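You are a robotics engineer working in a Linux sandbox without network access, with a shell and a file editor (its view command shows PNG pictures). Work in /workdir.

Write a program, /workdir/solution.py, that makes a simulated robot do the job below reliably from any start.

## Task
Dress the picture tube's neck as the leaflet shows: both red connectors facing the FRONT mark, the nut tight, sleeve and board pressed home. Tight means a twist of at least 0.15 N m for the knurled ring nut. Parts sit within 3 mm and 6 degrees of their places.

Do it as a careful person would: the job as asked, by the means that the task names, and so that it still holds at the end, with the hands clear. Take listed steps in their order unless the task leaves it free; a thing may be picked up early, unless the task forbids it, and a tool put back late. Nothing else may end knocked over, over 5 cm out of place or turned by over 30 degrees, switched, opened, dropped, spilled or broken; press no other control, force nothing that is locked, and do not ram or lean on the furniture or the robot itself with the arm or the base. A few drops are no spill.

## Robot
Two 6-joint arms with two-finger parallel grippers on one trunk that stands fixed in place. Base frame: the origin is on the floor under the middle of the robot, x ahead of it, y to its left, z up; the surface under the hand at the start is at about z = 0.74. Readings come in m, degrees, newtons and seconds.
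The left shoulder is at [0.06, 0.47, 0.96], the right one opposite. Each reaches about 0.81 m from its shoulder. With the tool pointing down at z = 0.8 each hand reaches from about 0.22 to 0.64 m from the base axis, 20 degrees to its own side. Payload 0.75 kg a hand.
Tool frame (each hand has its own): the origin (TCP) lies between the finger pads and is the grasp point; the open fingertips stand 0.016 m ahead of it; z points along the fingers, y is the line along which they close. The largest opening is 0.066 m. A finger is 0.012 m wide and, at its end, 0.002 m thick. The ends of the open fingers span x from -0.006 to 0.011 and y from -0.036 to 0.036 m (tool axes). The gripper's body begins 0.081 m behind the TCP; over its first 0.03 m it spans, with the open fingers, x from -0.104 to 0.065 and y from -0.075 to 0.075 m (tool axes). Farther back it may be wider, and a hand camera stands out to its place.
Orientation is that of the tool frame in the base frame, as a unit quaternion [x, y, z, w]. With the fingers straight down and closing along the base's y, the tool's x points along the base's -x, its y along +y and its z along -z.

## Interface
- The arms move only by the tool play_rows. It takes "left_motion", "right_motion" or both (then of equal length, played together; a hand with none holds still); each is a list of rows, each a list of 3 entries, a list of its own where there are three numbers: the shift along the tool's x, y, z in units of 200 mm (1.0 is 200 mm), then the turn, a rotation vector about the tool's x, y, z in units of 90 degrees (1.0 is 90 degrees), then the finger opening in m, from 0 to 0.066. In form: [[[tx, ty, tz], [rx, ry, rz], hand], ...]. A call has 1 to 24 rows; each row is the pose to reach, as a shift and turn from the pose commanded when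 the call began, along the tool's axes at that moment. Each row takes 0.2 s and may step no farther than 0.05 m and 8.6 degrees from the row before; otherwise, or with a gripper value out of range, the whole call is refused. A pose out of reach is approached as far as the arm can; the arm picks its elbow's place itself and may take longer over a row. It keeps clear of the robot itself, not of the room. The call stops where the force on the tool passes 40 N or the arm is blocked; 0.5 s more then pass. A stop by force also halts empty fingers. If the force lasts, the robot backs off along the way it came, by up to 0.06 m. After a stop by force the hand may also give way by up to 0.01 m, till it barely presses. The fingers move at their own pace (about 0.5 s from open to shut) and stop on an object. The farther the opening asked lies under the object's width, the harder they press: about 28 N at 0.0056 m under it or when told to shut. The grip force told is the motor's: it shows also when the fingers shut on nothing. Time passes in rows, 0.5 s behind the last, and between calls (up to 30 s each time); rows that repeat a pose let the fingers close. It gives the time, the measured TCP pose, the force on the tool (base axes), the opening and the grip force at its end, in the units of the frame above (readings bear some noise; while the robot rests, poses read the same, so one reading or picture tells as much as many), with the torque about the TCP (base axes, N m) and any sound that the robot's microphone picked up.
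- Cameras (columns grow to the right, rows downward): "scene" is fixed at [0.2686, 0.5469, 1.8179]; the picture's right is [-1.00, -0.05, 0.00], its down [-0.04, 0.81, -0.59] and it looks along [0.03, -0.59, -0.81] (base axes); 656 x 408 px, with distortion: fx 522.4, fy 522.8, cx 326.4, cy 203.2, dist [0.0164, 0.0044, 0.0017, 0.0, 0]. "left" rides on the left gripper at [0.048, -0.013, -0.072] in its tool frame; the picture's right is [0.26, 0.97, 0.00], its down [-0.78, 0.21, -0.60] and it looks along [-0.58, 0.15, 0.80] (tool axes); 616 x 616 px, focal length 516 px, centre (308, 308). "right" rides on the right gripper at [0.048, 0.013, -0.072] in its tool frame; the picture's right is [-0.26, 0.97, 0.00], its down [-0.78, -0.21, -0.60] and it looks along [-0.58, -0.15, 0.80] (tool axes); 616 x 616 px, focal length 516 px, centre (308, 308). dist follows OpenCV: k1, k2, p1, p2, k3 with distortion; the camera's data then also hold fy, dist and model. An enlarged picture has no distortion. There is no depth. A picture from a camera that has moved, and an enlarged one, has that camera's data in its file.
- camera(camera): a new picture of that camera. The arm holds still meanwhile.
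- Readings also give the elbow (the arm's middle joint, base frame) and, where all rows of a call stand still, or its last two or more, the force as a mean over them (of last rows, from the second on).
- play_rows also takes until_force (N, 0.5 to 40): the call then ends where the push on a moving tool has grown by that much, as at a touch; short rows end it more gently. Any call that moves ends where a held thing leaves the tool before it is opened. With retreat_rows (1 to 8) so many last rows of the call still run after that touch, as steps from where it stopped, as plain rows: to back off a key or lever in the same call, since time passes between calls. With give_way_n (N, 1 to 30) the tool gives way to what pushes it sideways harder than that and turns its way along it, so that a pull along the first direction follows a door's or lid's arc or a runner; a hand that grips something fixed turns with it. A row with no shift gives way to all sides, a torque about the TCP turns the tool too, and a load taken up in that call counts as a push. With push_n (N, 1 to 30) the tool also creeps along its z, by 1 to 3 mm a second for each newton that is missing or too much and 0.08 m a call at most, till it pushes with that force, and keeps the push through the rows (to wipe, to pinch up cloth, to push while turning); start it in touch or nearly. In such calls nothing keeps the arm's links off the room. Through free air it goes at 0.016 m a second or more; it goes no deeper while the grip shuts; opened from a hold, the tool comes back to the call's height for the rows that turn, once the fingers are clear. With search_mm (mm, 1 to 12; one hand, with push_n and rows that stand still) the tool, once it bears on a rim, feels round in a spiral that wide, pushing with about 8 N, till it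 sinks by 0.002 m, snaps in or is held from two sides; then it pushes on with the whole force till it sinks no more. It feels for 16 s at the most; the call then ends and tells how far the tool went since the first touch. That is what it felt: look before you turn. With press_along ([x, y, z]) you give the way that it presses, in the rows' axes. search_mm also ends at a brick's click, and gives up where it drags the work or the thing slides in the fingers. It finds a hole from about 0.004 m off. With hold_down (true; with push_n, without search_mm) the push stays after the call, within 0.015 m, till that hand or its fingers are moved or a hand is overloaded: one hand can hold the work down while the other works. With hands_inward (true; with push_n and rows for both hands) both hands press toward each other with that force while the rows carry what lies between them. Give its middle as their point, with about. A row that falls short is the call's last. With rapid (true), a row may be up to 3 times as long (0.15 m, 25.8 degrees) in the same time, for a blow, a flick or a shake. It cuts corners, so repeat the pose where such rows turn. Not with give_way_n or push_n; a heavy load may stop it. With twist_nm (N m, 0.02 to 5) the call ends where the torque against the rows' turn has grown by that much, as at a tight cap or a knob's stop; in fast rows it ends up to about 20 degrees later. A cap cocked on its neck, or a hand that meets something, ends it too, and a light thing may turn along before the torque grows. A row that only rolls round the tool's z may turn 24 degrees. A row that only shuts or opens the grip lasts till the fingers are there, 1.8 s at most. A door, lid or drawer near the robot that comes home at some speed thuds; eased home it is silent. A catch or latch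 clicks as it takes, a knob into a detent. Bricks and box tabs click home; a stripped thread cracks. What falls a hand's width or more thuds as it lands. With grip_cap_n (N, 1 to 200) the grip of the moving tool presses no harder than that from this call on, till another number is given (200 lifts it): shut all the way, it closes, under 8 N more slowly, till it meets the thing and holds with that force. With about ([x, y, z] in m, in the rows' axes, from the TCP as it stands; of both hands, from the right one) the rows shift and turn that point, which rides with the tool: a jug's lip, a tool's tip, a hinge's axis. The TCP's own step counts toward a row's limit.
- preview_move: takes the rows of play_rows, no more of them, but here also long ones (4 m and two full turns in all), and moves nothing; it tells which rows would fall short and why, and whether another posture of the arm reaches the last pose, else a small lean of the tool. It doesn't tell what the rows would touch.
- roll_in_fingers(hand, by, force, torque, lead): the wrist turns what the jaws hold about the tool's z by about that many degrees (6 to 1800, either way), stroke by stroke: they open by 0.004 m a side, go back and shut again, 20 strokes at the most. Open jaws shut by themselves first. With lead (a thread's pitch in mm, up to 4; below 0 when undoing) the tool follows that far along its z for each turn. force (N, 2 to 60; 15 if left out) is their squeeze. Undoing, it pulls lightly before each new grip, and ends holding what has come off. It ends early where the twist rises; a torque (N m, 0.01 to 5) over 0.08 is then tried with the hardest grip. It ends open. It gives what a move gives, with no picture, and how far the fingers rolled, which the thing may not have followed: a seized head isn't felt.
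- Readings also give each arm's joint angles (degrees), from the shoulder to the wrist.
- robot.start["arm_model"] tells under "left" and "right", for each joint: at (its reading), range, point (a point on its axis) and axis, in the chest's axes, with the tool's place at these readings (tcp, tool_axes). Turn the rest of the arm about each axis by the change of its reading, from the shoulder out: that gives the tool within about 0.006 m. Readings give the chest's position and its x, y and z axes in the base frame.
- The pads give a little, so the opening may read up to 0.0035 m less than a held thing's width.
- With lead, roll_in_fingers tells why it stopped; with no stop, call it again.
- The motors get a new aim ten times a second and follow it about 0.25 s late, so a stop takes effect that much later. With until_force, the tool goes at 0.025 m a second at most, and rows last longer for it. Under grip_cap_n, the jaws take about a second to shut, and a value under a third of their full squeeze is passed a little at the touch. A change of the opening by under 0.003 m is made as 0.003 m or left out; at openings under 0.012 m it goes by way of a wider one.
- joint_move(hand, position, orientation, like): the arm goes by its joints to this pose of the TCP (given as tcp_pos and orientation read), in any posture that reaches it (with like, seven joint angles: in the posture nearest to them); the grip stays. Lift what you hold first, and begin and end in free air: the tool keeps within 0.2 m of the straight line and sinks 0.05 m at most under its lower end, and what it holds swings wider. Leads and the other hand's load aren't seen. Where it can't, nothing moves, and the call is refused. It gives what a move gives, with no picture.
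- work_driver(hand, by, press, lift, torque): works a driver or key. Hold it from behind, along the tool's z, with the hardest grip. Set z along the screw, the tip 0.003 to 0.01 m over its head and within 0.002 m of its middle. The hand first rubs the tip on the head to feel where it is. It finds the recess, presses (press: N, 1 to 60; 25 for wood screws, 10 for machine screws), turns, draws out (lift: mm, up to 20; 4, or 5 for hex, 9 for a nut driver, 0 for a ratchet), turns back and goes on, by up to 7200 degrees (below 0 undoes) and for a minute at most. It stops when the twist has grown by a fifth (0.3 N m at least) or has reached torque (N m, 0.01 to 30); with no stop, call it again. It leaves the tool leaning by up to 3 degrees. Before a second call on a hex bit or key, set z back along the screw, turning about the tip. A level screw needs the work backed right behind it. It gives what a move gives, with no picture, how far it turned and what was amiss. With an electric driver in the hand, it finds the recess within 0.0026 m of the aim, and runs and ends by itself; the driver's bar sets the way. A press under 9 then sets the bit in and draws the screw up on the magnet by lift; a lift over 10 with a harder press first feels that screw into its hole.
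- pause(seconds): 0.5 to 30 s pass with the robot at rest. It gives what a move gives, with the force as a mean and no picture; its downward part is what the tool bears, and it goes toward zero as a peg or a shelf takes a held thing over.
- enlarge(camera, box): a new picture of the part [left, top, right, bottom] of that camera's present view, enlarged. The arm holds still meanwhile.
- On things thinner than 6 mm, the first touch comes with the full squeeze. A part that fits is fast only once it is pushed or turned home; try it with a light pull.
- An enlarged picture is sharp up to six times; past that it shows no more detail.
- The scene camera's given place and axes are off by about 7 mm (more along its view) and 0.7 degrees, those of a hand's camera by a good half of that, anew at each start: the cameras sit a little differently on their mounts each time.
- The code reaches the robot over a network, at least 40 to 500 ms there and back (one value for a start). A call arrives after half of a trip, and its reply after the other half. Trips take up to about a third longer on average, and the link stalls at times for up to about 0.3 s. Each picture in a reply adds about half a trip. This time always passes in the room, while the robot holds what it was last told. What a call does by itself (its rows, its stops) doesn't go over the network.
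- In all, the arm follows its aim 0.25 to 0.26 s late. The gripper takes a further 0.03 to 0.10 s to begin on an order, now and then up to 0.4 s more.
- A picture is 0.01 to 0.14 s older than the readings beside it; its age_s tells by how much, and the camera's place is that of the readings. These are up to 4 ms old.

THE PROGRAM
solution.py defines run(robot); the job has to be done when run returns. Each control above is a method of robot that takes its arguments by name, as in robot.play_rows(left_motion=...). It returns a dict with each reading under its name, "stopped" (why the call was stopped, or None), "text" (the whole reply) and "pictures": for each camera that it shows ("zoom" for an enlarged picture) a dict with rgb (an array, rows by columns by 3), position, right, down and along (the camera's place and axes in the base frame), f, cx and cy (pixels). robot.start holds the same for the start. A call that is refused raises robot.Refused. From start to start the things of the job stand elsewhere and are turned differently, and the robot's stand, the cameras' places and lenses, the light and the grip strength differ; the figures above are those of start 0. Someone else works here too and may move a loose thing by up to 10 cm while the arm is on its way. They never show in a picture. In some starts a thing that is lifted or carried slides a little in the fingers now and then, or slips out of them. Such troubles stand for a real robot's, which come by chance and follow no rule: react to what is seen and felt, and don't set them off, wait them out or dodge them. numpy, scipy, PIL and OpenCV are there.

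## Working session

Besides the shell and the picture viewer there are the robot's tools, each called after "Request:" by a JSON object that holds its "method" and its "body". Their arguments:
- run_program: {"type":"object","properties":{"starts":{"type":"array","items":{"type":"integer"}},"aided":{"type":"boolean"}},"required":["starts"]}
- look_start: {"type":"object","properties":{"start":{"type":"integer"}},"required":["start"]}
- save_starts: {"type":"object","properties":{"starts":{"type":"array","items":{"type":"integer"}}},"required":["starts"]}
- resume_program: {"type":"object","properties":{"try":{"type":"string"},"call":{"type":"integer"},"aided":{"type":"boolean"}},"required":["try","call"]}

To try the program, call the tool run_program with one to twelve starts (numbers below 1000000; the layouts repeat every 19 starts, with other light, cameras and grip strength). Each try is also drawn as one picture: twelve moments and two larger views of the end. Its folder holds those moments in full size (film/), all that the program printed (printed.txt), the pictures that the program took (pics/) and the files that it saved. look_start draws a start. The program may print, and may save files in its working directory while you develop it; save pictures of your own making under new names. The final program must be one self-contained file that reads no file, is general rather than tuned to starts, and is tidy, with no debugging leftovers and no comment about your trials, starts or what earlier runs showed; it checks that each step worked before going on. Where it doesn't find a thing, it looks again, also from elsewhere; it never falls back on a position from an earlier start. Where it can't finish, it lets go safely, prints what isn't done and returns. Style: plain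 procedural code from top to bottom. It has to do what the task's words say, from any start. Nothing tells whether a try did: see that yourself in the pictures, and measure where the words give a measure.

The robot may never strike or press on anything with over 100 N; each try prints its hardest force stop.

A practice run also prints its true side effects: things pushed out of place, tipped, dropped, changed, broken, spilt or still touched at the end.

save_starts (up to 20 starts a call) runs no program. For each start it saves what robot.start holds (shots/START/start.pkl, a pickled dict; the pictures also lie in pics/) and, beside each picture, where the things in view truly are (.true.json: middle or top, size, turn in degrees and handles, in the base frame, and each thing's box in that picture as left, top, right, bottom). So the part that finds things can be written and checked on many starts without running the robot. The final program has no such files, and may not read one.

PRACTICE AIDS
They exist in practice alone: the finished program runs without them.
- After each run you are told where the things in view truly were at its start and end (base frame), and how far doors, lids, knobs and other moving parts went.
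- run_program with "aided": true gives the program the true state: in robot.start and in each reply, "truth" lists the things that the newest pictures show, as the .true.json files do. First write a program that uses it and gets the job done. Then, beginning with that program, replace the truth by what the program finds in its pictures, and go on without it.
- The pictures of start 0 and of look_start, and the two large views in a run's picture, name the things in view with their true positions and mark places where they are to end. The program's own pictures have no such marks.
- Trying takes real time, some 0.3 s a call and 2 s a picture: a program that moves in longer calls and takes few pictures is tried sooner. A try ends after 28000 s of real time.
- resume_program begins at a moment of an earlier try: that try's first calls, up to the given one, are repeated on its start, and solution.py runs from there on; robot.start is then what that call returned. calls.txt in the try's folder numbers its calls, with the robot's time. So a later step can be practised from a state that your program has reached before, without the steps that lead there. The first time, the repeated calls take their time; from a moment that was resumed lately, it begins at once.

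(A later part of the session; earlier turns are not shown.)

```bash
cd /workdir && cat src/c_cal.py src/d_see.py
```

```text
# ---------------------------------------------------------------- calibrating both arms from their own pictures

def landmarks(pictures):
    """Rows of (picture, landmark, u, v) for the marks that three or more pictures share."""
    sift, matcher, parent = cv2.SIFT_create(1500, contrastThreshold=0.015, enable_precise_upscale=True), cv2.BFMatcher(), {}

    def root(key):
        while parent.setdefault(key, key) != key:
            key = parent[key]
        return key

    for picture in pictures:
        if "spots" not in picture:
            spots, looks = sift.detectAndCompute(cv2.cvtColor(picture["rgb"], cv2.COLOR_RGB2GRAY), None)
            picture["spots"] = (np.array([s.pt for s in spots]).reshape(-1, 2) + 0.5 - picture["centre"]) / picture["f"]
            picture["looks"] = np.sqrt(looks / looks.sum(1, keepdims=True)) if len(spots) > 15 else None
            picture["matches"] = {}
    for (i, a), (j, b) in itertools.combinations(enumerate(pictures), 2):
        if j not in a["matches"]:
            a["matches"][j] = []
            if a["looks"] is None or b["looks"] is None:
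                continue
            pairs = np.array([(m.queryIdx, m.trainIdx) for m, n in matcher.knnMatch(a["looks"], b["looks"], k=2)
                              if m.distance < 0.75 * n.distance], int).reshape(-1, 2)
            pairs = pairs[norm(a["spots"][pairs[:, 0]] - b["spots"][pairs[:, 1]]) > 2 / a["f"]]
            if len(pairs) >= 14:
                agree = cv2.findEssentialMat(a["spots"][pairs[:, 0]], b["spots"][pairs[:, 1]], np.eye(3), cv2.RANSAC, 0.999, 1 / a["f"])[1]
                if agree is not None and agree.sum() >= 13:
                    a["matches"][j] = pairs[agree.ravel() > 0].tolist()
        for m, n in a["matches"][j]:
            parent[root((i, m))] = root((j, n))
    groups = {}
    for key in list(parent):
        groups.setdefault(root(key), []).append(key)
    shared = [g for g in groups.values() if len(g) >= 3 and len({i for i, _ in g}) == len(g)]
    return np.array([(i, k, *pictures[i]["spots"][m]) for k, g in enumerate(shared) for i, m in g]).reshape(-1, 4)


def summed(index, values, count):
    total = np.zeros((count,) + values.shape[1:])
    np.add.at(total, index, values)
    return total


def calibrate(pictures):
    """Bundle adjustment of each arm's errors. Returns the landmarks' places."""
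    rows, n, focal = landmarks(pictures), len(pictures), pictures[0]["f"]
    if len(rows) < 150:
        raise RuntimeError("the cameras see too little to calibrate the arms")
    spread = np.r_[np.radians([0.5, 0.5, 0.5, 4, 4, 4]), [0.004] * 3, np.radians([0.4] * 3), [0.004] * 3]
    prior = np.r_[spread, spread, np.tile([0.0002] * 3 + [np.radians(0.03)] * 3, n)] ** -2
    x = np.r_[ARMS[HANDS[0]]["error"], ARMS[HANDS[1]]["error"], np.zeros(6 * n)]

    def cameras():
        chain = np.c_[np.zeros((6 * n, 30)), np.eye(6 * n)]
        for k, hand in enumerate(HANDS):
            ARMS[hand]["error"] = x[15 * k:15 * k + 15].copy()
        for i, picture in enumerate(pictures):
            k, own = HANDS.index(picture["arm"]["name"]), x[30 + 6 * i:36 + 6 * i]
            eye, axes, chain[6 * i:6 * i + 6, 15 * k:15 * k + 15] = camera_pose(picture["arm"], picture["joints"])
            picture["eye"], picture["axes"] = eye + own[:3], turn(own[3:]) @ axes
        return np.array([p["eye"] for p in pictures]), np.array([p["axes"] for p in pictures]), chain

    eyes, axes, chain = cameras()
    for gate, scale in ((90, 15), (30, 5), (10, 2), (3, 0.6), (1.2, 0.3)):
        view, mark, uv = rows[:, 0].astype(int), rows[:, 1].astype(int), rows[:, 2:]
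        rays = np.einsum("nij,nj->ni", axes[view], np.c_[uv, np.ones(len(uv))])
        across = np.eye(3) - np.einsum("ni,nj->nij", rays, rays) / norm(rays)[:, None, None] ** 2
        A = summed(mark, across, mark[-1] + 1)
        points = np.linalg.solve(A + 1e-9 * np.eye(3), summed(mark, across @ eyes[view][..., None], len(A)))[..., 0]
        seen = np.einsum("ni,nij->nj", points[mark] - eyes[view], axes[view])
        good = (np.linalg.eigvalsh(A)[:, 0] > 0.01) & (np.abs(points[:, 2] - 0.85) < 0.25)
        good = good[mark] & (seen[:, 2] > 0.03) & (norm(seen[:, :2] / seen[:, 2:] - uv) * focal < gate)
        good &= np.bincount(mark, good)[mark] >= 3
        kept, mark = np.unique(mark[good], return_inverse=True)
        view, uv, points = view[good], uv[good], points[kept]
        if len(points) < 30:
            raise RuntimeError("the pictures do not agree well enough to calibrate the arms")
        for _ in range(6):
            d = points[mark] - eyes[view]
            seen = np.einsum("ni,nij->nj", d, axes[view])
            miss = (seen[:, :2] / seen[:, 2:] - uv) * focal
            weight = (scale ** 2 + norm(miss) ** 2) ** -0.5
            lens = np.concatenate([np.broadcast_to(np.eye(2), (len(d), 2, 2)), -(seen[:, :2] / seen[:, 2:])[..., None]], 2)
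            by_point = lens @ axes[view].transpose(0, 2, 1) * (focal * weight / seen[:, 2])[:, None, None]
            J = np.concatenate([-by_point, np.cross(by_point, d[:, None]), by_point, (miss * weight[:, None])[..., None]], 2)
            H = J.transpose(0, 2, 1) @ J
            of_view, of_point = summed(view, H, n), summed(mark, H, len(points))
            mixed = np.zeros((n, 6, len(points), 3))
            mixed[view, :, mark] = H[:, :6, 6:9]
            mixed = mixed.reshape(6 * n, len(points), 3)
            loose = np.linalg.inv(of_point[:, 6:9, 6:9] + 1e-3 * np.eye(3))
            spent = np.einsum("api,pij->apj", mixed, loose).reshape(6 * n, -1)
            reduced = block_diag(*of_view[:, :6, :6]) - spent @ mixed.reshape(6 * n, -1).T
            pull = of_view[:, :6, 9].ravel() - spent @ of_point[:, 6:9, 9].ravel()
            step = -np.linalg.solve(chain.T @ reduced @ chain + np.diag(prior), chain.T @ pull + prior * x)
            points -= np.einsum("pij,pj->pi", loose, of_point[:, 6:9, 9] + np.einsum("api,a->pi", mixed, chain @ step))
            x += step
            eyes, axes, chain = cameras()
    return points


# ---------------------------------------------------------------- the parts, and finding them in pictures
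# Each part's frame lies in the middle of its underside, x toward its front. Model sizes are in mm.

def circle(colour, radius, z, inward=False, centre=(0, 0), count=72, side=0):
    """A face's round edge: points, directions off the face and along the edge. side 1 or -1: its near or far half only."""
    a = np.arange(count) * 2 * np.pi / count
    out = np.c_[np.cos(a), np.sin(a), 0 * a]
    return dict(colour=colour, at=(out * radius + [*centre, z]) / 1000, off=-out if inward else out, along=np.cross(UP, out), side=side)


def outline(colour, corners, z, angle=0, count=12, side=0):
    """A face's straight edges through corners listed counter-clockwise."""
    corners = np.c_[corners, np.full(len(corners), z)] @ rz(np.radians(angle)).T / 1000
    share = np.linspace(0.15, 0.85, count)[:, None]
    along = np.repeat(np.diff(corners, axis=0), count, 0)
    along /= norm(along)[:, None]
    return dict(colour=colour, at=np.concatenate([a + share * (b - a) for a, b in zip(corners, corners[1:])]),
                off=np.cross(along, UP), along=along, side=side)


def box(x0, x1, y):
    return [(x0, -y), (x1, -y), (x1, y), (x0, y), (x0, -y)]


def patch(x0, x1, y, z, angles=(0,)):
    grid = np.array([(x, w, z) for x in np.linspace(x0, x1, 3) for w in np.linspace(-y, y, 9)]) / 1000
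    return np.concatenate([grid @ rz(np.radians(a)).T for a in angles])


def magnet_ring(colour, seat):
    return dict(height=0.004, face=0.004, radius=0.031, rests=0.018, seat=seat, entry=(-0.034, -0.040),
                width=0.044, room=0.016, pinch=0.0047, bite=0.004, turns=[3, 4, 5, 7] + [np.inf] * 11 + [6, 2, 1, 0],
                bands=[(colour, 16.5, 20.5, 0.3, 1), (colour, 0, 12, 0.6, 0), (colour, 26, 32, 0.6, 0.1)],
                front=(colour, patch(24.5, 29.5, 2.5, 4, (-25, 25))),
                edges=[circle(colour, 21.9, 0, side=1), circle(colour, 21.9, 4, side=-1),
                       circle(colour, 15.1, 0, True, side=1), circle(colour, 15.1, 4, True, side=-1)]
                + [outline(colour, box(23, 30.3, 3.0)[:4], z, a, 10, side) for a in (-25, 25) for z, side in ((0.4, 1), (3.6, -1))])


# In the leaflet's order. face: height of the face that is searched for; rests: its support's height over the mat;
# seat: its place under the top of the tube's cap; entry: where it meets an edge on the way there, and is past it;
# width, room, pinch, bite: the width gripped, the extra opening, the height gripped at, and how far the fingertips go past it;
# turns: the cost of a grip turned 0, 10, ... 180 degrees against the part; bands: colour, radii, and its worst and best share there.
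PARTS = {
    "yoke": dict(height=0.047, face=0.047, radius=0.031, rests=0, seat=-0.113, entry=(-0.013, -0.028),
                 width=0.044, room=0.016, pinch=0.041, bite=0.008, turns=[3, 4, 5, 7, 10, 40, 40, 40, 20, 10, 20, 40, 40, 40, 40, 5, 2, 1, 0],
                 bands=[("white", 13.5, 20.5, 0.4, 1), ("white", 0, 9, 1.3, 0), ("white", 26, 32, 0.6, 0), ("red", 22, 32, -0.04, 0.06)],
                 front=("red", patch(23.5, 26.5, 11.5, 46)),
                 edges=[circle("white", 21.9, 47), circle("white", 11.6, 47, True), outline("red", box(20.3, 27.3, 12.5)[:4], 46, count=20)]),
    "sleeve": dict(height=0.032, face=0.010, radius=0.021, rests=0, seat=-0.066, entry=(-0.013, -0.028),
                   width=0.0286, room=0.016, pinch=0.022, bite=0.009, turns=[0] * 19,
                   bands=[("black", 0, 19, 0.5, 1), ("black", 25, 32, 0.7, 0), ("mat", 25, 34, -0.1, 0.5)],
                   edges=[circle("black", 20.5, 0, side=1), circle("black", 20.5, 10, side=-1), circle("black", 13.5, 32, side=-1),
                          circle("rim", 11.4, 32, True)]),
    "orange ring": magnet_ring("orange", -0.057),
    "blue ring": magnet_ring("blue", -0.053),
    "green ring": magnet_ring("green", -0.049),
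    "nut": dict(height=0.011, face=0.011, radius=0.021, rests=0, seat=-0.045, entry=(-0.034, -0.039),
                width=0.041, room=0.014, pinch=0.007, bite=0.004, turns=[0] * 19,
                bands=[("white", 16, 19.5, 0.3, 1), ("white", 0, 12, 0.7, 0), ("white", 25, 31, 0.5, 0)],
                edges=[circle("white", 20.5, 11), circle("white", 14.8, 11, True)]),
    "board": dict(height=0.028, face=0.028, radius=0.038, rests=0, seat=-0.012, entry=(0, -0.004),
                  width=0.028, room=0.012, pinch=0.025, bite=0.004, turns=[0, 15, 30] + [np.inf] * 5 + [45, 30, 45] + [np.inf] * 5 + [30, 15, 0],
                  bands=[("white", 0, 12, 0.4, 1), ("white", 19, 25, 0.6, 0), ("red", 16, 28, 0, 0.07), ("green", 16, 30, -0.04, 0.12)],
                  front=("red", patch(18, 22, 11, 21)),
                  edges=[outline("steel", box(-15, 11, 13), 28), outline("red", box(16.2, 22.8, 11.8), 20.8, side=-1),
                         outline("red", box(16, 23, 12), 13, side=1)]
                  + [circle("white", 3.15, 13, centre=(x, y), count=16) for x in (-21, 21) for y in (-24, 24)]),
}
TUBE_HEIGHT = 0.206
LABEL = dict(front=None, edges=[outline("red", box(71, 87, 35), -198, count=16)])
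# Each colour with its white taken out, and how much white a highlight may add to it.
HUES = {"red": ((1, 0.02, 0), 0.6), "orange": ((1, 0.35, 0), 0.4), "blue": ((0, 0.32, 1), 0.6), "green": ((0, 1, 0.16), 0.6)}


def ramp(value, low, high):
    return np.clip((value - low) / (high - low), 0, 1)


def likeness(rgb, colour):
    """How well pixels fit a named colour, from 0 to 1."""
    red, green, blue = rgb[..., 0], rgb[..., 1], rgb[..., 2]
    most, least = np.maximum(np.maximum(red, green), blue), np.minimum(np.minimum(red, green), blue)
    if colour == "white":
        return ramp(least, 55, 80) * ramp(least / (most + 1), 0.62, 0.72) * ramp(red / (green + 1), 0.75, 0.85)
    if colour == "steel":
        return ramp(least, 25, 40) * ramp(least / (most + 1), 0.62, 0.72)
    if colour in ("black", "rim"):
        return ramp(most, 110, 85) * ramp(0.85 * most - least, 8, 3)
    if colour == "mat":
        return ramp(norm(rgb / (red + green + blue + 1)[..., None] - MAT / MAT.sum()), 0.07, 0.04) * ramp(most, 30, 50)
    hue, (wanted, palest) = (rgb - least[..., None]) / (most - least + 1)[..., None], HUES[colour]
    return ramp(norm(hue - np.float32(wanted)), 0.22, 0.14) * ramp(least / (most + 1), palest, palest - 0.1) * ramp(most, 18, 32)


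def colours_at(picture, points):
    """The picture's colours at a grid of points, and which of them it shows at all."""
    uv = np.clip(project(picture, points) - 0.5, -9, 9999).astype(np.float32)
    inside = (uv >= 0).all(-1) & (uv <= np.array(picture["rgb"].shape[1::-1]) - 1).all(-1)
    return cv2.remap(picture["rgb"].astype(np.float32), uv[..., 0], uv[..., 1], cv2.INTER_LINEAR), inside


def search(model, pictures, pose, span, cell):
    """Slide the model's pattern over the plane of its face around the pose. Returns the best pose and its votes."""
    p, R = pose
    xs, ys = (np.arange(-s - 0.035, s + 0.035, cell) for s in np.broadcast_to(span, 2))
    grid = p + np.stack(np.broadcast_arrays(xs[:, None], ys, model["face"]), -1) @ R.T
    steps = np.arange(-round(0.035 / cell), round(0.035 / cell) + 1) * cell * 1000
    radii, votes = np.hypot(steps[:, None], steps), 0
    for picture in pictures:
        (rgb, inside), score = colours_at(picture, grid), 1
        shown = {band[0]: likeness(rgb, band[0]) for band in model["bands"]}
        for colour, inner, outer, bad, good in model["bands"]:
            kernel = ((radii >= inner) & (radii <= outer)).astype(np.float32)
            share = np.where(inside, shown[colour], 0.3 * (good < bad)).astype(np.float32)
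            score = score * ramp(cv2.filter2D(share, -1, kernel / kernel.sum()), bad, good)
        votes = votes + score
    margin = len(steps) // 2
    votes = votes[margin:-margin, margin:-margin]
    i, j = np.unravel_index(votes.argmax(), votes.shape)
    return (p + R @ [xs[i + margin], ys[j + margin], 0], R), votes[i, j]


def spun(model, pictures, pose):
    """The pose, turned about its axis to where the pictures show the part's front."""
    if "front" not in model:
        return pose
    colour, points = model["front"]
    turns = np.array([pose[1] @ rz(a) for a in np.radians(np.arange(0, 360, 2))])
    grid = pose[0] + points @ turns.transpose(0, 2, 1)
    return pose[0], turns[sum(likeness(colours_at(picture, grid)[0], colour).mean(1) ** 2 for picture in pictures).argmax()]


def edge_planes(edge, picture, p, R, reach):
    """Look across a model edge for the real one. Returns its model points and the planes of sight they should lie in."""
    at, off, along = p + edge["at"] @ R.T, edge["off"] @ R.T, edge["along"] @ R.T
    sight = at - picture["eye"]
    step = max(0.7 * norm(sight).mean() / picture["f"], reach / 25)
    n = int(reach / step) + 6
    points = at[:, None] + off[:, None] * (np.arange(-n, n + 1) * step)[:, None]
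    samples = [colours_at(picture, points + along[:, None] * step * k) for k in (-2, -1, 0, 1, 2)]
    rgb = np.mean([s[0] for s in samples], 0)
    use = samples[2][1].all(1) & (edge["side"] * np.sum(off * sight, 1) <= 0)
    face = rgb[use, n - 1 - min(int(0.0009 / step), n - 1)]
    face = face[likeness(face, edge["colour"]) > 0.5]
    if len(face) < 4:
        return np.zeros((0, 3)), np.zeros((0, 3)), np.zeros(0)
    own = likeness(cv2.blur(rgb, (3, 1)), edge["colour"])
    rgb, face = np.sqrt(rgb + 2), np.sqrt(np.median(face, 0) + 2)
    means = cv2.blur(rgb, (3, 1))
    inner, outer = means[:, 1:-5], means[:, 5:-1]
    contrast = norm(inner - outer)
    if edge["colour"] in ("white", "rim"):
        contrast *= np.sum(inner - outer, -1) > 0
    border = own[:, :-6] * (1 if edge["colour"] == "rim" else 1 - own[:, 6:])
    alike = np.exp(-(norm(means[:, :-6] - face) / 2.5) ** 2) * (0.5 if edge["side"] else 1)
    score = np.minimum(contrast, 4) * np.maximum(alike, 0.8 * border) + 0.05 * contrast
    best, rows = score.argmax(1), np.arange(len(at))
    window = np.clip(best[:, None] + np.arange(-3, 4), 0, contrast.shape[1] - 1)
    slope = norm(np.diff(rgb[:, 2:-2], axis=1))
    slope = (slope[:, 1:] + slope[:, :-1])[rows[:, None], window] ** 2
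    shift = ((slope * window).sum(1) / (slope.sum(1) + 1e-9) + 3 - n) * step
    use &= score[rows, best] > (0.7 if edge["colour"] == "rim" else 1.3)
    normal = np.cross(sight + off * shift[:, None], along)
    normal /= norm(normal)[:, None]
    return (at - p)[use], normal[use], np.sum(normal * sight, 1)[use]


def fit(model, pictures, pose, lift=0.003, tilt=0.001):
    """Fit the model's edges to the pictures; lift and tilt say how far height and lean may stray from the pose.
    Returns the pose and the share of edge points that agree with it."""
    p, R = pose
    prior = np.array([0.02, 0.02, lift, tilt, tilt, 0.5 if "front" in model else 0.001]) ** -2
    for reach in (0.004, 0.003, 0.002, 0.0012, 0.0008):
        found = [edge_planes(edge, picture, p, R, reach) for edge in model["edges"] for picture in pictures]
        lever, normal, miss = (np.concatenate(column) for column in zip(*found))
        J, x = np.c_[normal, np.cross(lever, normal)], np.zeros(6)
        strayed = np.r_[p - pose[0], turn_of(R @ pose[1].T)]
        for scale in reach * np.array([0.6, 0.4, 0.3, 0.2, 0.15, 0.15]):
            weight = (1 + ((miss + J @ x) / scale) ** 2) ** -2 / (2 * scale) ** 2
            x = -np.linalg.solve(J.T @ (J * weight[:, None]) + np.diag(prior), J.T @ (weight * miss) + prior * strayed)
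        p, R = p + x[:3], turn(x[3:]) @ R
    expected = len(pictures) * sum(len(edge["at"]) / (1 + abs(edge["side"])) for edge in model["edges"])
    return (p, R), np.sum(np.abs(miss + J @ x) < 0.0003) / expected


def best_fit(model, picture, guesses, lift, tilt):
    """The best fit that the guesses lead to; they are tried in turn till one is good."""
    best = (None, -1)
    for guess in guesses:
        best = max(best, fit(model, [picture], guess, lift, tilt), key=lambda found: found[1])
        if best[1] > 0.55:
            break
    other = spun(model, [picture], best[0])
    if norm(turn_of(other[1] @ best[0][1].T)) > 0.04:
        best = max(best, fit(model, [picture], other, lift, tilt), key=lambda found: found[1])
    return best
```

```bash
cd /workdir && cat src/e_plan.py src/f_find.py
```

```text
# ---------------------------------------------------------------- choosing grips that are in reach and clear of things

TRAVEL = 0.295
HEADINGS = np.radians(np.arange(0, 360, 10))
LEANS = np.radians([0, 7, 14, 21, 28, 35, 42, -10, -20, -30])
LOW_LIMITS, HIGH_LIMITS = np.radians([-120, -60, 0, -100, 15, -160]), np.radians([120, 68.5, 135, 100, 120, 160])


def gripper_points(opening):
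    """Points on the fingers, their rail, the camera, the bracket opposite and the wrist, in the tool frame."""
    points = [(x * (0.006 + 0.022 * s), side * (opening / 2 + y * (0.003 + 0.016 * s)), 0.016 - 0.058 * s)
              for s in (0, 0.2, 0.5, 1) for x in (-1, 1) for y in (0, 1) for side in (-1, 1)]
    points += [(x, y, z) for x in (-0.024, 0.024) for y in np.linspace(-0.075, 0.075, 7) for z in (-0.065, -0.1)]
    points += [(x, y, -0.068) for x in (0.045, 0.068) for y in (-0.025, 0.025)]
    points += [(x, y, -0.094) for x in (-0.112, -0.085, -0.055) for y in (-0.027, 0, 0.027)]
    points += [(0.04 * np.cos(a), 0.04 * np.sin(a), z) for z in (-0.135, -0.19) for a in np.arange(6) * np.pi / 3]
    return np.array(points)


def obstacles(but, neck=True):
    """Each obstacle is what lies under a rounded rectangle: its middle, axes, half sizes and corner radius."""
    (cap, axes), table = WORLD["tube"], WORLD["table"]
    foot = np.r_[cap[:2], table]
    things = [(np.array([-0.3, 0, 0.835]), np.eye(3), 0.485, 1.0, 0), (foot + 0.010 * UP, axes, 0.090, 0.108, 0),
              (foot + 0.042 * UP, axes, 0.042, 0.107, 0), (foot + 0.065 * UP, axes, 0.040, 0.060, 0.028),
              (foot + 0.088 * UP, axes, 0.015, 0.030, 0.035)] + WORLD["leaflet"]
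    if neck:
        things += [(cap, axes, 0, 0, 0.014)]
        things += [(cap + (PARTS[name]["seat"] + PARTS[name]["height"]) * UP, axes, 0, 0, PARTS[name]["radius"]) for name in WORLD["done"]]
    things += [(p + PARTS[name]["height"] * UP, np.eye(3), 0, 0, PARTS[name]["radius"]) for name, (p, _) in WORLD["loose"].items() if name != but]
    things += [(p + 0.006 * UP, np.eye(3), 0, 0, 0.016) for p in WORLD["pegs"].values()
               if but not in WORLD["loose"] or norm(p - WORLD["loose"][but][0]) > 0.03]
    return [np.array(column) for column in zip(*things)]


def clearance(points, things):
    middle, axes, half_x, half_y, radius = things
    local = (points - middle[:, None]) @ axes
    beside = np.hypot(np.maximum(np.abs(local[..., 0]) - half_x[:, None], 0), np.maximum(np.abs(local[..., 1]) - half_y[:, None], 0))
    return np.hypot(np.maximum(beside - radius[:, None], 0), np.maximum(local[..., 2], 0)).min()


def stretch(arm, p, R):
    return norm(p - arm["hand"] * R[:, 2] - arm["shoulder"] - arm["error"][12:])


def strain(arm, p, R):
    """The cost of a posture: it grows near full stretch and near a straight wrist, and is infinite out of reach."""
    if stretch(arm, p, R) > REACH or norm((p - arm["hand"] * R[:, 2] - arm["shoulder"])[:2]) < 0.12:
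        return np.inf
    q = inverse(arm, p, R)
    if (q < LOW_LIMITS).any() or (q > HIGH_LIMITS).any():
        return np.inf
    return 8 * ramp(stretch(arm, p, R), 0.57, REACH) + 20 * ramp(q[4], 0.6, 0.26) + 20 * ramp(abs(q[3]), 1.0, 1.75)


def overhead(arm, p, R):
    """The pose at travelling height over p, drawn in toward the shoulder as far as its reach needs."""
    top = np.r_[p[:2], max(p[2], WORLD["table"] + TRAVEL)]
    inward = np.r_[(arm["shoulder"] - top + arm["hand"] * R[:, 2])[:2], 0]
    while stretch(arm, top, R) > REACH - 0.004 and norm(top - p) < 0.5:
        top = top + inward / norm(inward) * 0.004
    return top, R


def grip_pose(name, place, heading, lean):
    """The tool's pose that pinches a part which stands at that place; a ring on its peg is taken deeper."""
    R, model = pointing(heading, lean), PARTS[name]
    pinch = model["pinch"] + 0.005 * abs(np.sin(lean))
    if model["rests"] and abs(place[2] - WORLD["table"] - model["rests"]) < 0.008:
        pinch -= 0.0027
    return place + pinch * UP - (0.016 - model["bite"]) * R[:, 2], R


def way_in(arm, p, R):
    """From travelling height to a grip: overhead, the pose to look from, and just above the part."""
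    look = p - 0.06 * R[:, 2]
    return [overhead(arm, look, R), (look, R), (p + 0.022 * UP, R)]


def way_out(arm, p, R):
    """From a grip straight up as far as the arm reaches, then to travelling height."""
    rise = 0.035
    while rise < 0.15 and stretch(arm, p + (rise + 0.02) * UP, R) < REACH - 0.004:
        rise += 0.02
    return [(p + rise * UP, R), overhead(arm, p + rise * UP, R)]


def swept(points, poses):
    """Where points that ride with the tool (given in the base's axes) pass on a path without turns."""
    places = np.concatenate([np.linspace(a[0], b[0], 2 + int(norm(a[0] - b[0]) / 0.03)) for a, b in zip(poses, poses[1:])])
    return (places[:, None] + points).reshape(-1, 3)


def path_cost(arm, name, poses, things):
    """How awkward a path is; infinite where it is out of reach or the arm touches something."""
    cost = max(strain(arm, *pose) for pose in poses)
    if np.isinf(cost):
        return cost
    hand = gripper_points(PARTS[name]["width"] + PARTS[name]["room"]) @ poses[0][1].T
    pivots = forward(arm, inverse(arm, *min(poses, key=lambda pose: pose[0][2])))[3]
    forearm = np.linspace(pivots[2], pivots[3], 10) + arm["error"][12:]
    gap = min(clearance(swept(hand, poses), things), clearance(forearm, things) - 0.045)
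    return cost + 20 * ramp(gap, 0.02, 0.003) if gap > 0.003 else np.inf


def table_costs(arm, name, place, things):
    """The cost of gripping a part at this place and lifting it away, by heading and lean."""
    costs = np.full((len(HEADINGS), len(LEANS)), np.inf)
    rim = place + PARTS[name]["radius"] * np.array([rz(a)[:, 0] for a in HEADINGS[::3]])
    for (i, heading), (j, lean) in itertools.product(enumerate(HEADINGS), enumerate(LEANS)):
        pose = grip_pose(name, place, heading, lean)
        if np.isfinite(strain(arm, *pose)):
            out = way_out(arm, *pose)
            if clearance(swept(rim - pose[0], out), things) > 0.008:
                costs[i, j] = path_cost(arm, name, way_in(arm, *pose) + [pose] + out, things) + np.degrees(abs(lean)) * 0.2
    return costs


def neck_costs(arm, name):
    """The cost of bringing a part down over the neck, by heading and lean."""
    costs, things = np.full((len(HEADINGS), len(LEANS)), np.inf), obstacles(name, neck=False)
    for (i, heading), (j, lean) in itertools.product(enumerate(HEADINGS), enumerate(LEANS)):
        if arm["knows_neck"] and 0 <= lean < 0.7:
            path = [grip_pose(name, WORLD["tube"][0] + z * UP, heading, lean) for z in (0.014, PARTS[name]["seat"])]
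            costs[i, j] = path_cost(arm, name, path, things) + np.degrees(lean) * 0.5
    return costs


def free_spots(name):
    """Bare places on the mat, well apart, where a part can be set down for a new grip, each with a cost near the mat's edge."""
    things, spots = obstacles(name), []
    grid = np.stack(np.broadcast_arrays(np.arange(0.1, 0.7, 0.01)[:, None], np.arange(-0.6, 0.6, 0.01), WORLD["table"]), -1)
    mat = (sum(likeness(colours_at(picture, grid)[0], "mat") for picture in WORLD["pictures"]) > 1).astype(np.uint8)
    bare = grid[(cv2.distanceTransform(mat, cv2.DIST_L2, 5) > 4.4) & (grid[..., 0] < 0.53) & (np.abs(grid[..., 1]) < 0.41)]
    border = cv2.convexHull(grid[mat > 0][:, :2].astype(np.float32))
    for spot in sorted(bare, key=lambda spot: max(norm((spot - arm["shoulder"])[:2]) for arm in ARMS.values())):
        apart = 0.04 + 0.004 * len(spots)
        if all(norm(spot - other) > apart for other in spots) and clearance(spot[None], things) > PARTS[name]["radius"] + 0.022:
            spots.append(spot)
    return spots, np.array([30 * ramp(cv2.pointPolygonTest(border, spot[:2], True), 0.12, 0.05) for spot in spots])


def by_turn(costs):
    """Costs by heading and lean, laid out by the part's yaw, the hand's turn against the part, and lean."""
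    steps = np.arange(len(HEADINGS))
    return np.asarray(costs)[..., (steps[:, None] + steps) % len(steps), :]


def turn_costs(name):
    return np.array(PARTS[name]["turns"], float)[np.round(np.abs(wrap(HEADINGS)) / HEADINGS[1]).astype(int), None]


def mounting_costs(name):
    """The cost of mounting by hand, the part's yaw, the hand's turn against the part, and lean."""
    costs = by_turn([neck_costs(arm, name) for arm in ARMS.values()]) + np.where(turn_costs(name) > 10, np.inf, 0)
    if "front" in PARTS[name]:
        costs[:, np.abs(wrap(HEADINGS - yaw_of(WORLD["tube"][1]))) > HEADINGS[1] / 2] = np.inf
    return costs


def best_leg(name, costs, spots):
    """The arm, its turn against the part and its lean, where the part goes (None for the neck) and the hand's heading there."""
    if np.isinf(costs.min()):
        raise RuntimeError(f"there is no free way to take the {name} to the neck")
    hand, spot, yaw, hand_turn, lean = np.unravel_index(costs.argmin(), costs.shape)
    return dict(arm=ARMS[HANDS[hand]], turn=HEADINGS[hand_turn], lean=LEANS[lean], spot=spots[spot],
                heading=HEADINGS[yaw] + HEADINGS[hand_turn], cost=costs.min())


def plan(name):
    """The next leg of the part's cheapest way onto the neck, with up to three stops on the mat for a new grip."""
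    (place, axes), things, grips = WORLD["loose"][name], obstacles(name), turn_costs(name)
    yaw = round(yaw_of(axes) / HEADINGS[1]) % len(HEADINGS)
    here = np.array([by_turn(table_costs(arm, name, place, things))[yaw] + grips for arm in ARMS.values()])
    ends = at_neck = mounting_costs(name)[:, None]
    spots, risks = [], []
    if (here + at_neck.min((1, 2))).min() > (70 if PARTS[name]["rests"] else 45):
        spots, risks = free_spots(name)
    if spots:
        there = by_turn([[table_costs(arm, name, spot, things) for spot in spots] for arm in ARMS.values()])
        for _ in range(3):
            onward = (there + grips + ends.min((1, 2))[:, None, None]).min((0, 3, 4)) + risks[:, None] + 30
            ends = np.concatenate([at_neck, there + onward[..., None, None]], 1)
    return best_leg(name, here[:, None, None] + ends, [None] + spots)


# ---------------------------------------------------------------- taking stock

def find_leaflet(points):
    """The leaflet as an obstacle: the plane through the raised landmarks away from the tube."""
    raised = points[(points[:, 2] > WORLD["table"] + 0.05) & (points[:, 0] > 0.3) & (norm((points - WORLD["tube"][0])[:, :2]) > 0.13)]
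    best, random = raised[:0], np.random.default_rng(0)
    for _ in range(300 if len(raised) > 20 else 0):
        a, b, c = raised[random.choice(len(raised), 3, replace=False)]
        normal = np.cross(b - a, c - a)
        best = max(best, raised[np.abs((raised - a) @ normal) < 0.004 * norm(normal)], key=len)
    if len(best) < 20:
        return []
    middle = best.mean(0)
    normal = np.linalg.svd(best - middle, full_matrices=False)[2][2]
    normal *= np.sign(normal[2])
    side = np.cross(UP, normal) / norm(normal[:2])
    slope, across = np.cross(normal, side), (best - middle) @ side
    middle = middle + side * (across.max() + across.min()) / 2 + slope * (WORLD["table"] + 0.133 - middle[2]) / slope[2]
    return [(middle, np.c_[side, slope, normal], max(0.43 - np.ptp(across) / 2, 0.22), 0.158, 0)]


def look_at(arm, point, heading, lean, distance):
    """A pose that has the point that far ahead of the fingers, leant further where the reach needs it."""
    R = within_reach(dict(arm, hand=arm["hand"] + distance), point, pointing(heading, lean), REACH - 0.012)
    return point - distance * R[:, 2], R


def find_cradle(pictures, table):
    """The tube's pose (top of the cap, x toward FRONT), from the red label on the cradle that covers the mat."""
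    xs, ys, steps = np.arange(0.15, 0.7, 0.003), np.arange(-0.5, 0.5, 0.003), np.arange(-54, 55) * 0.003
    grid = np.stack(np.broadcast_arrays(xs[:, None], ys, table + 0.008), -1)
    red, mat = (sum(likeness(colours_at(picture, grid)[0], colour) for picture in pictures) for colour in ("red", "mat"))
    best = (0.6, None)
    for angle in np.radians(np.arange(0, 360, 3)):
        x, y, _ = np.moveaxis(np.stack(np.broadcast_arrays(steps[:, None], steps, 0), -1) @ rz(angle), -1, 0)
        label, outside = (np.abs(x - 0.079) < 0.008) & (np.abs(y) < 0.035), np.maximum(np.abs(x) - 0.09, np.abs(y) - 0.108)
        body, margin = outside < 0, (outside > 0) & (outside < 0.015)
        score = cv2.filter2D(ramp(red, 0.5, 2), -1, label / label.sum())
        score += cv2.filter2D(ramp(mat, 2, 5), -1, margin / margin.sum() - 2 * body / body.sum())
        i, j = np.unravel_index(score.argmax(), score.shape)
        if score[i, j] > best[0]:
            best = score[i, j], (np.array([xs[i], ys[j], table + TUBE_HEIGHT]), rz(angle))
    if best[1] is None:
        raise RuntimeError("the cradle's FRONT mark is not in view")
    say("cradle score", best[0])
    return fit(LABEL, pictures, best[1])[0]


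def find_cap(pictures, tube):
    """The middle of the cap's top, from the red top of its key in close pictures."""
    offset, rays = tube[1] @ [0.0085, 0, -0.001], []
    key = tube[0] + offset
    for picture in pictures:
        pixel = norm(key - picture["eye"]) / picture["f"]
        stats, middles = cv2.connectedComponentsWithStats((likeness(picture["rgb"].astype(np.float32), "red") > 0.5).astype(np.uint8))[2:]
        for area, middle in zip(stats[:, 4] * pixel ** 2, middles + 0.5):
            if 1.5e-6 < area < 6e-6 and norm(middle - project(picture, key)) * pixel < 0.010:
                ray = picture["axes"] @ np.r_[middle - picture["centre"], picture["f"]]
                rays.append((np.eye(3) - np.outer(ray, ray) / (ray @ ray), picture["eye"]))
    if len(rays) < 3:
        raise RuntimeError("the key on the tube's cap is not in view")
    for scale in (0.01, 0.002, 0.0005, 0.0003):
        weights = [1 / (scale ** 2 + norm(across @ (key - eye)) ** 2) for across, eye in rays]
        key = np.linalg.solve(sum(w * across for w, (across, _) in zip(weights, rays)),
                              sum(w * across @ eye for w, (across, eye) in zip(weights, rays)))
    say("cap rays", [round(norm(across @ (key - eye)) * 1000, 2) for across, eye in rays])
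    return key - offset


def view_cap(arm, cap):
    """Plain and enlarged pictures of the cap from several sides."""
    bearing, plain, close = np.arctan2(*(cap - arm["shoulder"])[1::-1]), [], []
    for swing, lean, distance in ((-60, 0, 0.07), (-35, 25, 0.06), (0, 30, 0.10), (40, 20, 0.07), (65, -5, 0.09), (0, 0, 0.05), (-30, -12, 0.10)):
        p, R = look_at(arm, cap, bearing + np.radians(swing) * arm["side"], np.radians(lean), distance)
        move(arm, (np.r_[p[:2], max(p[2], cap[2] + 0.08)], R), (p, R), rest=3)
        plain.append(photograph(arm))
        close.append(close_up(arm, cap, 0.022))
    move(arm, overhead(arm, *where(arm)))
    park(arm)
    return plain, close


def find_parts(pictures, names):
    """Enter the places of those parts that the pictures show standing on the mat or on a peg."""
    WORLD["pictures"] = pictures
    for name in names:
        levels = [(np.array([0.45, 0, WORLD["table"] + z]), np.eye(3)) for z in {0, PARTS[name]["rests"]}]
        pose, votes = max((search(PARTS[name], pictures, level, (0.28, 0.68), 0.002) for level in levels), key=lambda found: found[1])
        say("found", name, pose[0].round(3), round(np.degrees(yaw_of(pose[1]))), "votes %.1f" % votes)
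        if votes > 1.6:
            WORLD["loose"][name] = spun(PARTS[name], pictures, pose)
            if pose[0][2] > WORLD["table"] + 0.01:
                WORLD["pegs"][name] = pose[0]


def take_stock():
    """Survey the table with both hands, calibrate them, and find the tube, the leaflet and the parts."""
    pictures = survey(SURVEY)
    balance(pictures)
    heights = calibrate(pictures)[:, 2]
    WORLD["table"] = np.percentile(heights[np.abs(heights - 0.74) < 0.03], 12)
    cap, axes = find_cradle(pictures, WORLD["table"])
    arms, views = sorted(ARMS.values(), key=lambda arm: norm(arm["shoulder"] - cap)), []
    for arm in arms:
        if arm is arms[0] or norm((arm["shoulder"] - cap)[:2]) < 0.66:
            plain, close = view_cap(arm, cap)
            pictures += plain
            views.append(close)
            arm["knows_neck"] = True
    points = calibrate(pictures)
    for picture in sum(views, []):
        picture["eye"], picture["axes"], _ = camera_pose(picture["arm"], picture["joints"])
    axes = rz(yaw_of(fit(LABEL, pictures, (find_cap(views[0], (cap, axes)), axes))[0][1]))
    caps = [find_cap(close, (cap, axes)) for close in views]
    arms[-1]["error"][12:] += caps[0] - caps[-1]
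    say("cap", caps[0], round(np.degrees(yaw_of(axes)), 1), "other", ((caps[0] - caps[-1]) * 1000).round(1))
    WORLD.update(tube=(caps[0], axes), table=caps[0][2] - TUBE_HEIGHT)
    WORLD["leaflet"] = find_leaflet(points)
    find_parts(pictures, PARTS)
```

```bash
cd /workdir && cat src/g_do.py src/h_job.py
```

```text
# ---------------------------------------------------------------- fine moves, taking a part and setting it down
# A LookupError says that something is not where it was thought to be; the step then starts over with a new look.

def glide(arm, goal, step=0.005):
    """Go from where the tool truly is to the goal, taking up each joint's slack as it turns round."""
    here, aim, slack, poses = where(arm), inverse(arm, *arm["aim"]), arm["slack"], []
    joints = [inverse(arm, p - arm["error"][12:], R) for p, R in [here] + line(arm, here, goal, step)]
    for change in wrap(np.diff(joints, axis=0)):
        taken = np.clip(slack + 6 * change, -play_of(arm), play_of(arm))
        aim, slack = aim + change + taken - slack, taken
        poses.append(forward(arm, aim)[:2])
    return play(arm, poses + poses[-1:])["stopped"]


def shift(arm, vector, step=0.005):
    p, R = where(arm)
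    return glide(arm, (p + vector, R), step)


def settle(arm, goal, within, tries):
    """Glide again and again until the tool stands at the goal."""
    for _ in range(tries):
        if glide(arm, goal) or norm(arm["force"]) > 20:
            raise LookupError(f"the {arm['name']} hand has met something")
        p, R = where(arm)
        miss = goal[0] - p
        say("   settle", (miss * 1000).round(1), np.degrees(turn_of(goal[1] @ R.T)).round(1), arm["force"])
        if norm(miss[:2]) < within and abs(miss[2]) < 1.5 * within and norm(turn_of(goal[1] @ R.T)) < 0.015:
            break


def heave(arm, extra, height=0.035):
    """Lift straight up. The shoulder gets a head start, or the other joints would drag the load first."""
    joints = inverse(arm, *arm["aim"])
    joints[1] -= arm["slack"][1] + (1 + extra) * play_of(arm)[1]
    play(arm, [forward(arm, joints)[:2]])
    shift(arm, height * UP, 0.012)


def lower(arm, depth, push, firm=None):
    """Go down by the depth at most, or till the tool pushes that many newtons harder; then ease off.
    With firm, it goes on up to that push as long as no snap has been heard. Returns whether it met something."""
    floor, base, met = where(arm)[0][2] - depth, None, False
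    for _ in range(int(depth / 0.003 + (firm or push) / 2) + 4):
        left = where(arm)[0][2] - floor
        if met or left < 0.0007:
            break
        if base is None or arm["force"][2] < base + 2:
            lead, slack = where(arm)[0] - as_true(arm, *arm["aim"])[0], arm["slack"]
        stopped = shift(arm, -np.clip(left, 0.002, 0.003) * UP)
        state(arm, "lower")
        base = min(arm["force"][2], 3) if base is None else base
        met = bool(stopped) or arm["force"][2] > base + (firm if firm and not WORLD["snapped"] else push)
    reached, (p, R) = where(arm)[0], as_true(arm, *arm["aim"])
    if base is not None and reached[2] - p[2] > lead[2] + 0.002:
        play(arm, [as_read(arm, reached - lead, R)] * 2)
        arm["slack"] = slack
    return met


def set_grip(arm, opening):
    arm["grip"] = float(np.clip(opening, 0, WIDE_OPEN))
    play(arm, [arm["aim"]] * 3)


def gripping(arm, name):
    return arm["opening"] > arm["grip"] + 0.004 and abs(arm["opening"] - PARTS[name]["width"] - 0.002) < 0.007


def inspect(arm, name, pose, span):
    """Find a part that stands upright near the pose."""
    model = PARTS[name]
    picture = close_up(arm, pose[0] + model["face"] * UP, model["radius"] + span + 0.006)
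    p, R = search(model, [picture], pose, span, 0.0007)[0]
    nearby = [(p + rz(a)[:, 0] * r, R) for r in (0.006, 0.012) for a in np.arange(6) * np.pi / 3]
    found, agree = best_fit(model, picture, [(p, R), pose] + nearby, 0.002, 0.001)
    show(model, picture, found, name)
    say("  inspect", name, ((found[0] - pose[0]) * 1000).round(1), np.degrees(turn_of(found[1] @ pose[1].T))[2].round(1), "agree %.2f" % agree)
    if agree < 0.33:
        raise LookupError(f"the {name} is not where it was")
    return found


def inspect_held(arm, name):
    """Measure anew the part's pose in the tool frame: it may have slid or swung between the pads."""
    model, held = PARTS[name], arm["load"]
    if not gripping(arm, name):
        raise LookupError(f"the {name} is not in the fingers")
    picture = close_up(arm, placed(where(arm), held)[0] + model["face"] * UP, model["radius"] + 0.012)
    guesses = [placed(picture["tool"], placed(((UP - ry(swing)[:, 2]) * 0.008, ry(swing)), held)) for swing in np.radians([0, 8, -8, 16, -16])]
    searched = (search(model, [picture], guess, 0.01, 0.0007)[0] for guess in guesses)
    found, agree = best_fit(model, picture, itertools.chain(guesses[:1], searched), 0.004, 0.1)
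    if agree > 0.3:
        arm["load"] = relative(picture["tool"], found)
    show(model, picture, found, name)
    say("  held", name, (arm["load"][0] * 1000).round(1), "moved", ((arm["load"][0] - held[0]) * 1000).round(1), np.degrees(turn_of(arm["load"][1] @ held[1].T)).round(1), "agree %.2f open %.1f" % (agree, arm["opening"] * 1000))


def tool_for(arm, p, R):
    """The tool's pose that puts the held part at this pose."""
    R = R @ arm["load"][1].T
    return p - R @ arm["load"][0], R


def facing(arm, heading):
    """The held part's axes when it is upright and the hand has this heading."""
    return rz(heading - yaw_of(arm["load"][1].T @ ry(np.pi)))


def close_on(arm, name, pose, grip):
    settle(arm, grip, 0.001, 4)
    arm["load"] = relative(where(arm), pose)
    set_grip(arm, PARTS[name]["width"] - 0.010)
    inspect_held(arm, name)


def pick(name, leg):
    """Take the part and lift it. Returns False if a closer look shows that this grip will not do."""
    arm, model = leg["arm"], PARTS[name]

    def grip():
        p, R = WORLD["loose"][name]
        return grip_pose(name, p, leg["turn"] + yaw_of(R), leg["lean"])

    arm["grip"] = WIDE_OPEN
    move(arm, overhead(arm, *where(arm)), *way_in(arm, *grip())[:2], rest=3)
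    WORLD["loose"][name] = inspect(arm, name, WORLD["loose"][name], 0.018)
    if np.isinf(path_cost(arm, name, way_in(arm, *grip())[1:] + [grip()], obstacles(name))):
        move(arm, overhead(arm, *where(arm)))
        return False
    arm["grip"] = model["width"] + model["room"]
    settle(arm, way_in(arm, *grip())[2], 0.0015, 3)
    WORLD["loose"][name] = inspect(arm, name, WORLD["loose"][name], 0.004)
    WORLD["came_from"] = WORLD["loose"][name][0], leg["turn"] + yaw_of(WORLD["loose"][name][1])
    close_on(arm, name, WORLD["loose"][name], grip())
    way = way_out(arm, *where(arm))
    heave(arm, 1.6 if name == "yoke" else 0.7)
    del WORLD["loose"][name]
    inspect_held(arm, name)
    move(arm, *way)
    return True


def let_go(arm, name):
    set_grip(arm, max(arm["opening"], PARTS[name]["width"]) + 0.012)
    arm["load"] = None
    heave(arm, 0.3, 0.03)


def set_down(arm, name, spot, heading):
    move(arm, *way_out(arm, *tool_for(arm, spot, facing(arm, heading)))[::-1])
    inspect_held(arm, name)
    axes = facing(arm, heading)
    settle(arm, tool_for(arm, spot + 0.008 * UP, axes), 0.002, 3)
    lower(arm, 0.016, 4)
    WORLD["loose"][name] = np.r_[placed(where(arm), arm["load"])[0][:2], spot[2]], axes
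    let_go(arm, name)
    move(arm, *way_out(arm, *where(arm)))


def fetch(name):
    """Take the part, by way of the mat if need be, in a grip that can put it on the neck. Returns that leg."""
    for _ in range(6):
        leg = plan(name)
        say("leg", name, leg["arm"]["name"], "lean %.0f turn %.0f cost %.0f" % (np.degrees(leg["lean"]), np.degrees(leg["turn"]), leg["cost"]), leg["spot"])
        for arm in ARMS.values():
            if arm is not leg["arm"]:
                park(arm)
        if pick(name, leg):
            if leg["spot"] is None:
                return leg
            set_down(leg["arm"], name, leg["spot"], leg["heading"])
    raise LookupError(f"no good grip on the {name} came about")


# ---------------------------------------------------------------- work at the neck

PRESSED = ("sleeve", "board")
TIGHT = 0.42


def height_of(arm):
    """The held part's height against the top of the cap."""
    return placed(where(arm), arm["load"])[0][2] - WORLD["tube"][0][2]


def off_front(R):
    return wrap(yaw_of(R) - yaw_of(WORLD["tube"][1]))


def swivel(arm, angle, sink=0.0):
    """Turn the tool about the neck's axis."""
    (p, R), cap = where(arm), WORLD["tube"][0]
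    glide(arm, (cap + rz(angle) @ (p - cap) - sink * UP, rz(angle) @ R))


def feed(arm, name, axes, aside):
    """Bring the held part down the neck's axis, steering at each step, till it is past the edge that it must go over."""
    axis, forces, (edge, past) = WORLD["tube"][0] + aside, [], PARTS[name]["entry"]
    for _ in range(40):
        (p, R), height = placed(where(arm), arm["load"]), height_of(arm)
        if height > edge + 0.001 or not forces:
            forces.append(arm["force"][2])
        if height < past or arm["force"][2] > max(np.median(forces[-3:]), 0) + 5 or not gripping(arm, name):
            break
        step = np.clip((height - edge - 0.004) / 2, 0.002, 0.008)
        glide(arm, tool_for(arm, np.r_[(p + 0.7 * (axis - p))[:2], p[2] - step], turn(0.7 * turn_of(axes @ R.T)) @ R))
        say("   feed", ((placed(where(arm), arm["load"])[0] - WORLD["tube"][0]) * 1000).round(1), arm["force"].round(0))
    return height < past


def thread_on(leg, name):
    """Take the held part over the cap and down the neck; where it is held up, lift it, look again and aim a little aside."""
    arm, cap = leg["arm"], WORLD["tube"][0]
    axes = WORLD["tube"][1] if "front" in PARTS[name] else facing(arm, leg["heading"])
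    goal = tool_for(arm, cap + 0.02 * UP, axes)
    move(arm, overhead(arm, *goal), goal)
    for attempt in range(8):
        inspect_held(arm, name)
        aside = rz(2.4 * attempt)[:, 0] * 0.0009 * (attempt > 1)
        settle(arm, tool_for(arm, cap + aside + 0.012 * UP, axes), 0.0015, 3)
        if feed(arm, name, axes, aside):
            return
        say("HELD UP", name, round(height_of(arm) * 1000, 1))
        shift(arm, (0.025 - height_of(arm)) * UP)
    raise LookupError(f"the {name} does not go over the neck")


def bring_home(arm, name):
    """Set the held part straight once more just over its seat, lower it or press it home, and let go."""
    seat = PARTS[name]["seat"]
    if "front" in PARTS[name] and name not in PRESSED:
        shift(arm, (seat + 0.007 - height_of(arm)) * UP)
        inspect_held(arm, name)
        error = off_front(placed(where(arm), arm["load"])[1])
        if abs(error) > np.radians(1):
            swivel(arm, -error)
    elif height_of(arm) > seat + 0.012:
        shift(arm, (seat + 0.008 - height_of(arm)) * UP)
    if name in PRESSED:
        lower(arm, height_of(arm) - seat + 0.008, 22, firm=33)
    elif "ring" in name:
        lower(arm, height_of(arm) - seat - 0.002, 4)
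    else:
        lower(arm, height_of(arm) - seat + 0.006, 6 if name == "yoke" else 3)
    say("bottom", name, round((height_of(arm) - seat) * 1000, 1), "snapped", WORLD["snapped"])
    let_go(arm, name)


def approach_neck(name):
    """Bring an empty hand over the neck, in a posture that can take the part there."""
    leg = best_leg(name, (mounting_costs(name) + turn_costs(name))[:, None], [None])
    above = grip_pose(name, WORLD["tube"][0] + 0.014 * UP, leg["heading"], leg["lean"])
    leg["arm"]["grip"] = WIDE_OPEN
    move(leg["arm"], overhead(leg["arm"], *above), above, rest=3)
    return leg


def look_at_neck(arm, name):
    """The part's pose on the neck, looked for from its seat upward."""
    model, (cap, axes) = PARTS[name], WORLD["tube"]
    for level in np.arange(model["seat"], 0.001, 0.02):
        picture = close_up(arm, cap + (level + model["face"] + 0.005) * UP, model["radius"] + 0.014)
        pose, agree = best_fit(model, picture, [(cap + (level + z) * UP, axes) for z in (0, 0.005, 0.01, 0.015)], 0.003, 0.03)
        show(model, picture, pose, name)
        say("  on neck", name, ((pose[0] - cap - model["seat"] * UP) * 1000).round(1), np.degrees(turn_of(pose[1] @ axes.T)).round(1), "agree %.2f" % agree)
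        if agree > 0.28:
            return pose
    raise LookupError(f"the {name} is not to be seen on the neck")


def over_seat(name, pose):
    return pose[0][2] - WORLD["tube"][0][2] - PARTS[name]["seat"]


def sits_right(name, pose):
    if name in PRESSED:
        return WORLD["snapped"] and over_seat(name, pose) < 0.006
    if name == "nut":
        return over_seat(name, pose) < 0.007 and pose[1][2, 2] > np.cos(np.radians(4))
    return over_seat(name, pose) < 0.0025 and abs(off_front(pose[1])) < np.radians(3.5)


def make_sure(leg, name):
    """Look at the part on the neck, and take it again for as long as it does not sit right."""
    arm, model = leg["arm"], PARTS[name]
    for _ in range(5):
        pose = look_at_neck(arm, name)
        if sits_right(name, pose):
            return
        say("AGAIN", name)
        heading = leg["turn"] + yaw_of(pose[1]) if "front" in model else leg["heading"]
        p, R = grip_pose(name, pose[0] + 0.0008 * UP, heading, leg["lean"])
        arm["grip"] = model["width"] + model["room"]
        settle(arm, (p + 0.015 * UP, R), 0.0015, 3)
        close_on(arm, name, pose, (p, R))
        if height_of(arm) > model["entry"][1]:
            heave(arm, 0.7, 0.025 - height_of(arm))
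            thread_on(leg, name)
        bring_home(arm, name)
    raise RuntimeError(f"the {name} does not come to sit right")


def stroke_for(arm):
    """The lean, first heading and angle of the stroke that suits this arm best for turning the nut."""
    costs, best = neck_costs(arm, "nut"), (-np.inf,)
    for (i, heading), (j, lean), steps in itertools.product(enumerate(HEADINGS), enumerate(LEANS), range(4, 17)):
        worth = 2 * steps - costs[i - np.arange(steps + 1), j].max()
        if worth > best[0]:
            best = worth, lean, heading, steps * HEADINGS[1]
    if len(best) == 1:
        raise RuntimeError("the hand has no room to turn the nut")
    return best[1:]


def tighten(arm):
    """Screw the nut down stroke by stroke, going back well above the rings' tabs, till the twist is well over what is asked."""
    lean, heading, angle = stroke_for(arm)
    p, R = grip_pose("nut", WORLD["tube"][0] + (PARTS["nut"]["seat"] + 0.0025) * UP, heading, lean)
    say("stroke", np.degrees([lean, heading, angle]))
    twist, arm["grip"] = 0, 0.054
    for _ in range(int(np.radians(2400) / angle)):
        move(arm, (p + 0.014 * UP, R))
        settle(arm, (p, R), 0.001, 4)
        set_grip(arm, 0.031)
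        if not gripping(arm, "nut"):
            raise LookupError("the nut is not between the fingers")
        shift(arm, -0.001 * UP)
        turned = 0
        out = []  # dev
        while turned < angle and twist < TIGHT:
            step = np.radians(15 if twist < 0.12 else 4)
            swivel(arm, -step, 0.0001)
            turned, twist = turned + step, arm["torque"][2]
            out.append(twist)  # dev
        state(arm, "stroke %s" % np.round(out, 2))
        let_go(arm, "nut")
        if twist >= TIGHT:
            break
    if twist < TIGHT or over_seat("nut", look_at_neck(arm, "nut")) > 0.0025:
        raise RuntimeError("the nut does not come down tight")


def withdraw(name):
    """Put back what is held, and bring both hands up and away."""
    for arm in ARMS.values():
        holds = arm["load"] is not None and gripping(arm, name)
        if where(arm)[0][2] < WORLD["table"] + TRAVEL - 0.02 or arm["load"]:
            if not holds:
                set_grip(arm, max(arm["opening"], PARTS[name]["width"] + 0.008))
            heave(arm, 0.3, 0.03)
            move(arm, *way_out(arm, *where(arm)))
        if holds:
            set_down(arm, name, *WORLD["came_from"])
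        arm["load"] = None
        park(arm)


def dress(name):
    """Mount one part. After a surprise, look for it on the table and on the neck, and go on from where it is."""
    WORLD["snapped"] = False
    for attempt in range(8):
        try:
            if attempt:
                withdraw(name)
                WORLD["loose"].pop(name, None)
                find_parts(survey(SURVEY if attempt % 2 else OTHER_SURVEY), [part for part in PARTS if part not in WORLD["done"]])
            if name in WORLD["loose"]:
                leg = fetch(name)
                thread_on(leg, name)
                bring_home(leg["arm"], name)
            else:
                leg = approach_neck(name)
            make_sure(leg, name)
            if name == "nut":
                tighten(leg["arm"])
            move(leg["arm"], *way_out(leg["arm"], *where(leg["arm"])))
            return
        except LookupError as surprise:
            print(f"Looking again: {surprise}.")
            trouble(name, surprise)  # dev
    raise RuntimeError(f"the {name} could not be mounted")


def run(robot):
    begin(robot)
    name = next(iter(PARTS))
    try:
        take_stock()
        mounted("stock")  # dev
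        for name in PARTS:
            dress(name)
            WORLD["done"].append(name)
            mounted(name)  # dev
        print("The neck is dressed.")
    except (RuntimeError, LookupError, robot.Refused) as reason:
        print(f"Stopped, because {reason}. Not done: {', '.join(part for part in PARTS if part not in WORLD['done'])}.")
    try:
        if "table" in WORLD:
            withdraw(name)
    except (LookupError, robot.Refused) as reason:
        print(f"The hands could not be parked: {reason}.")
```

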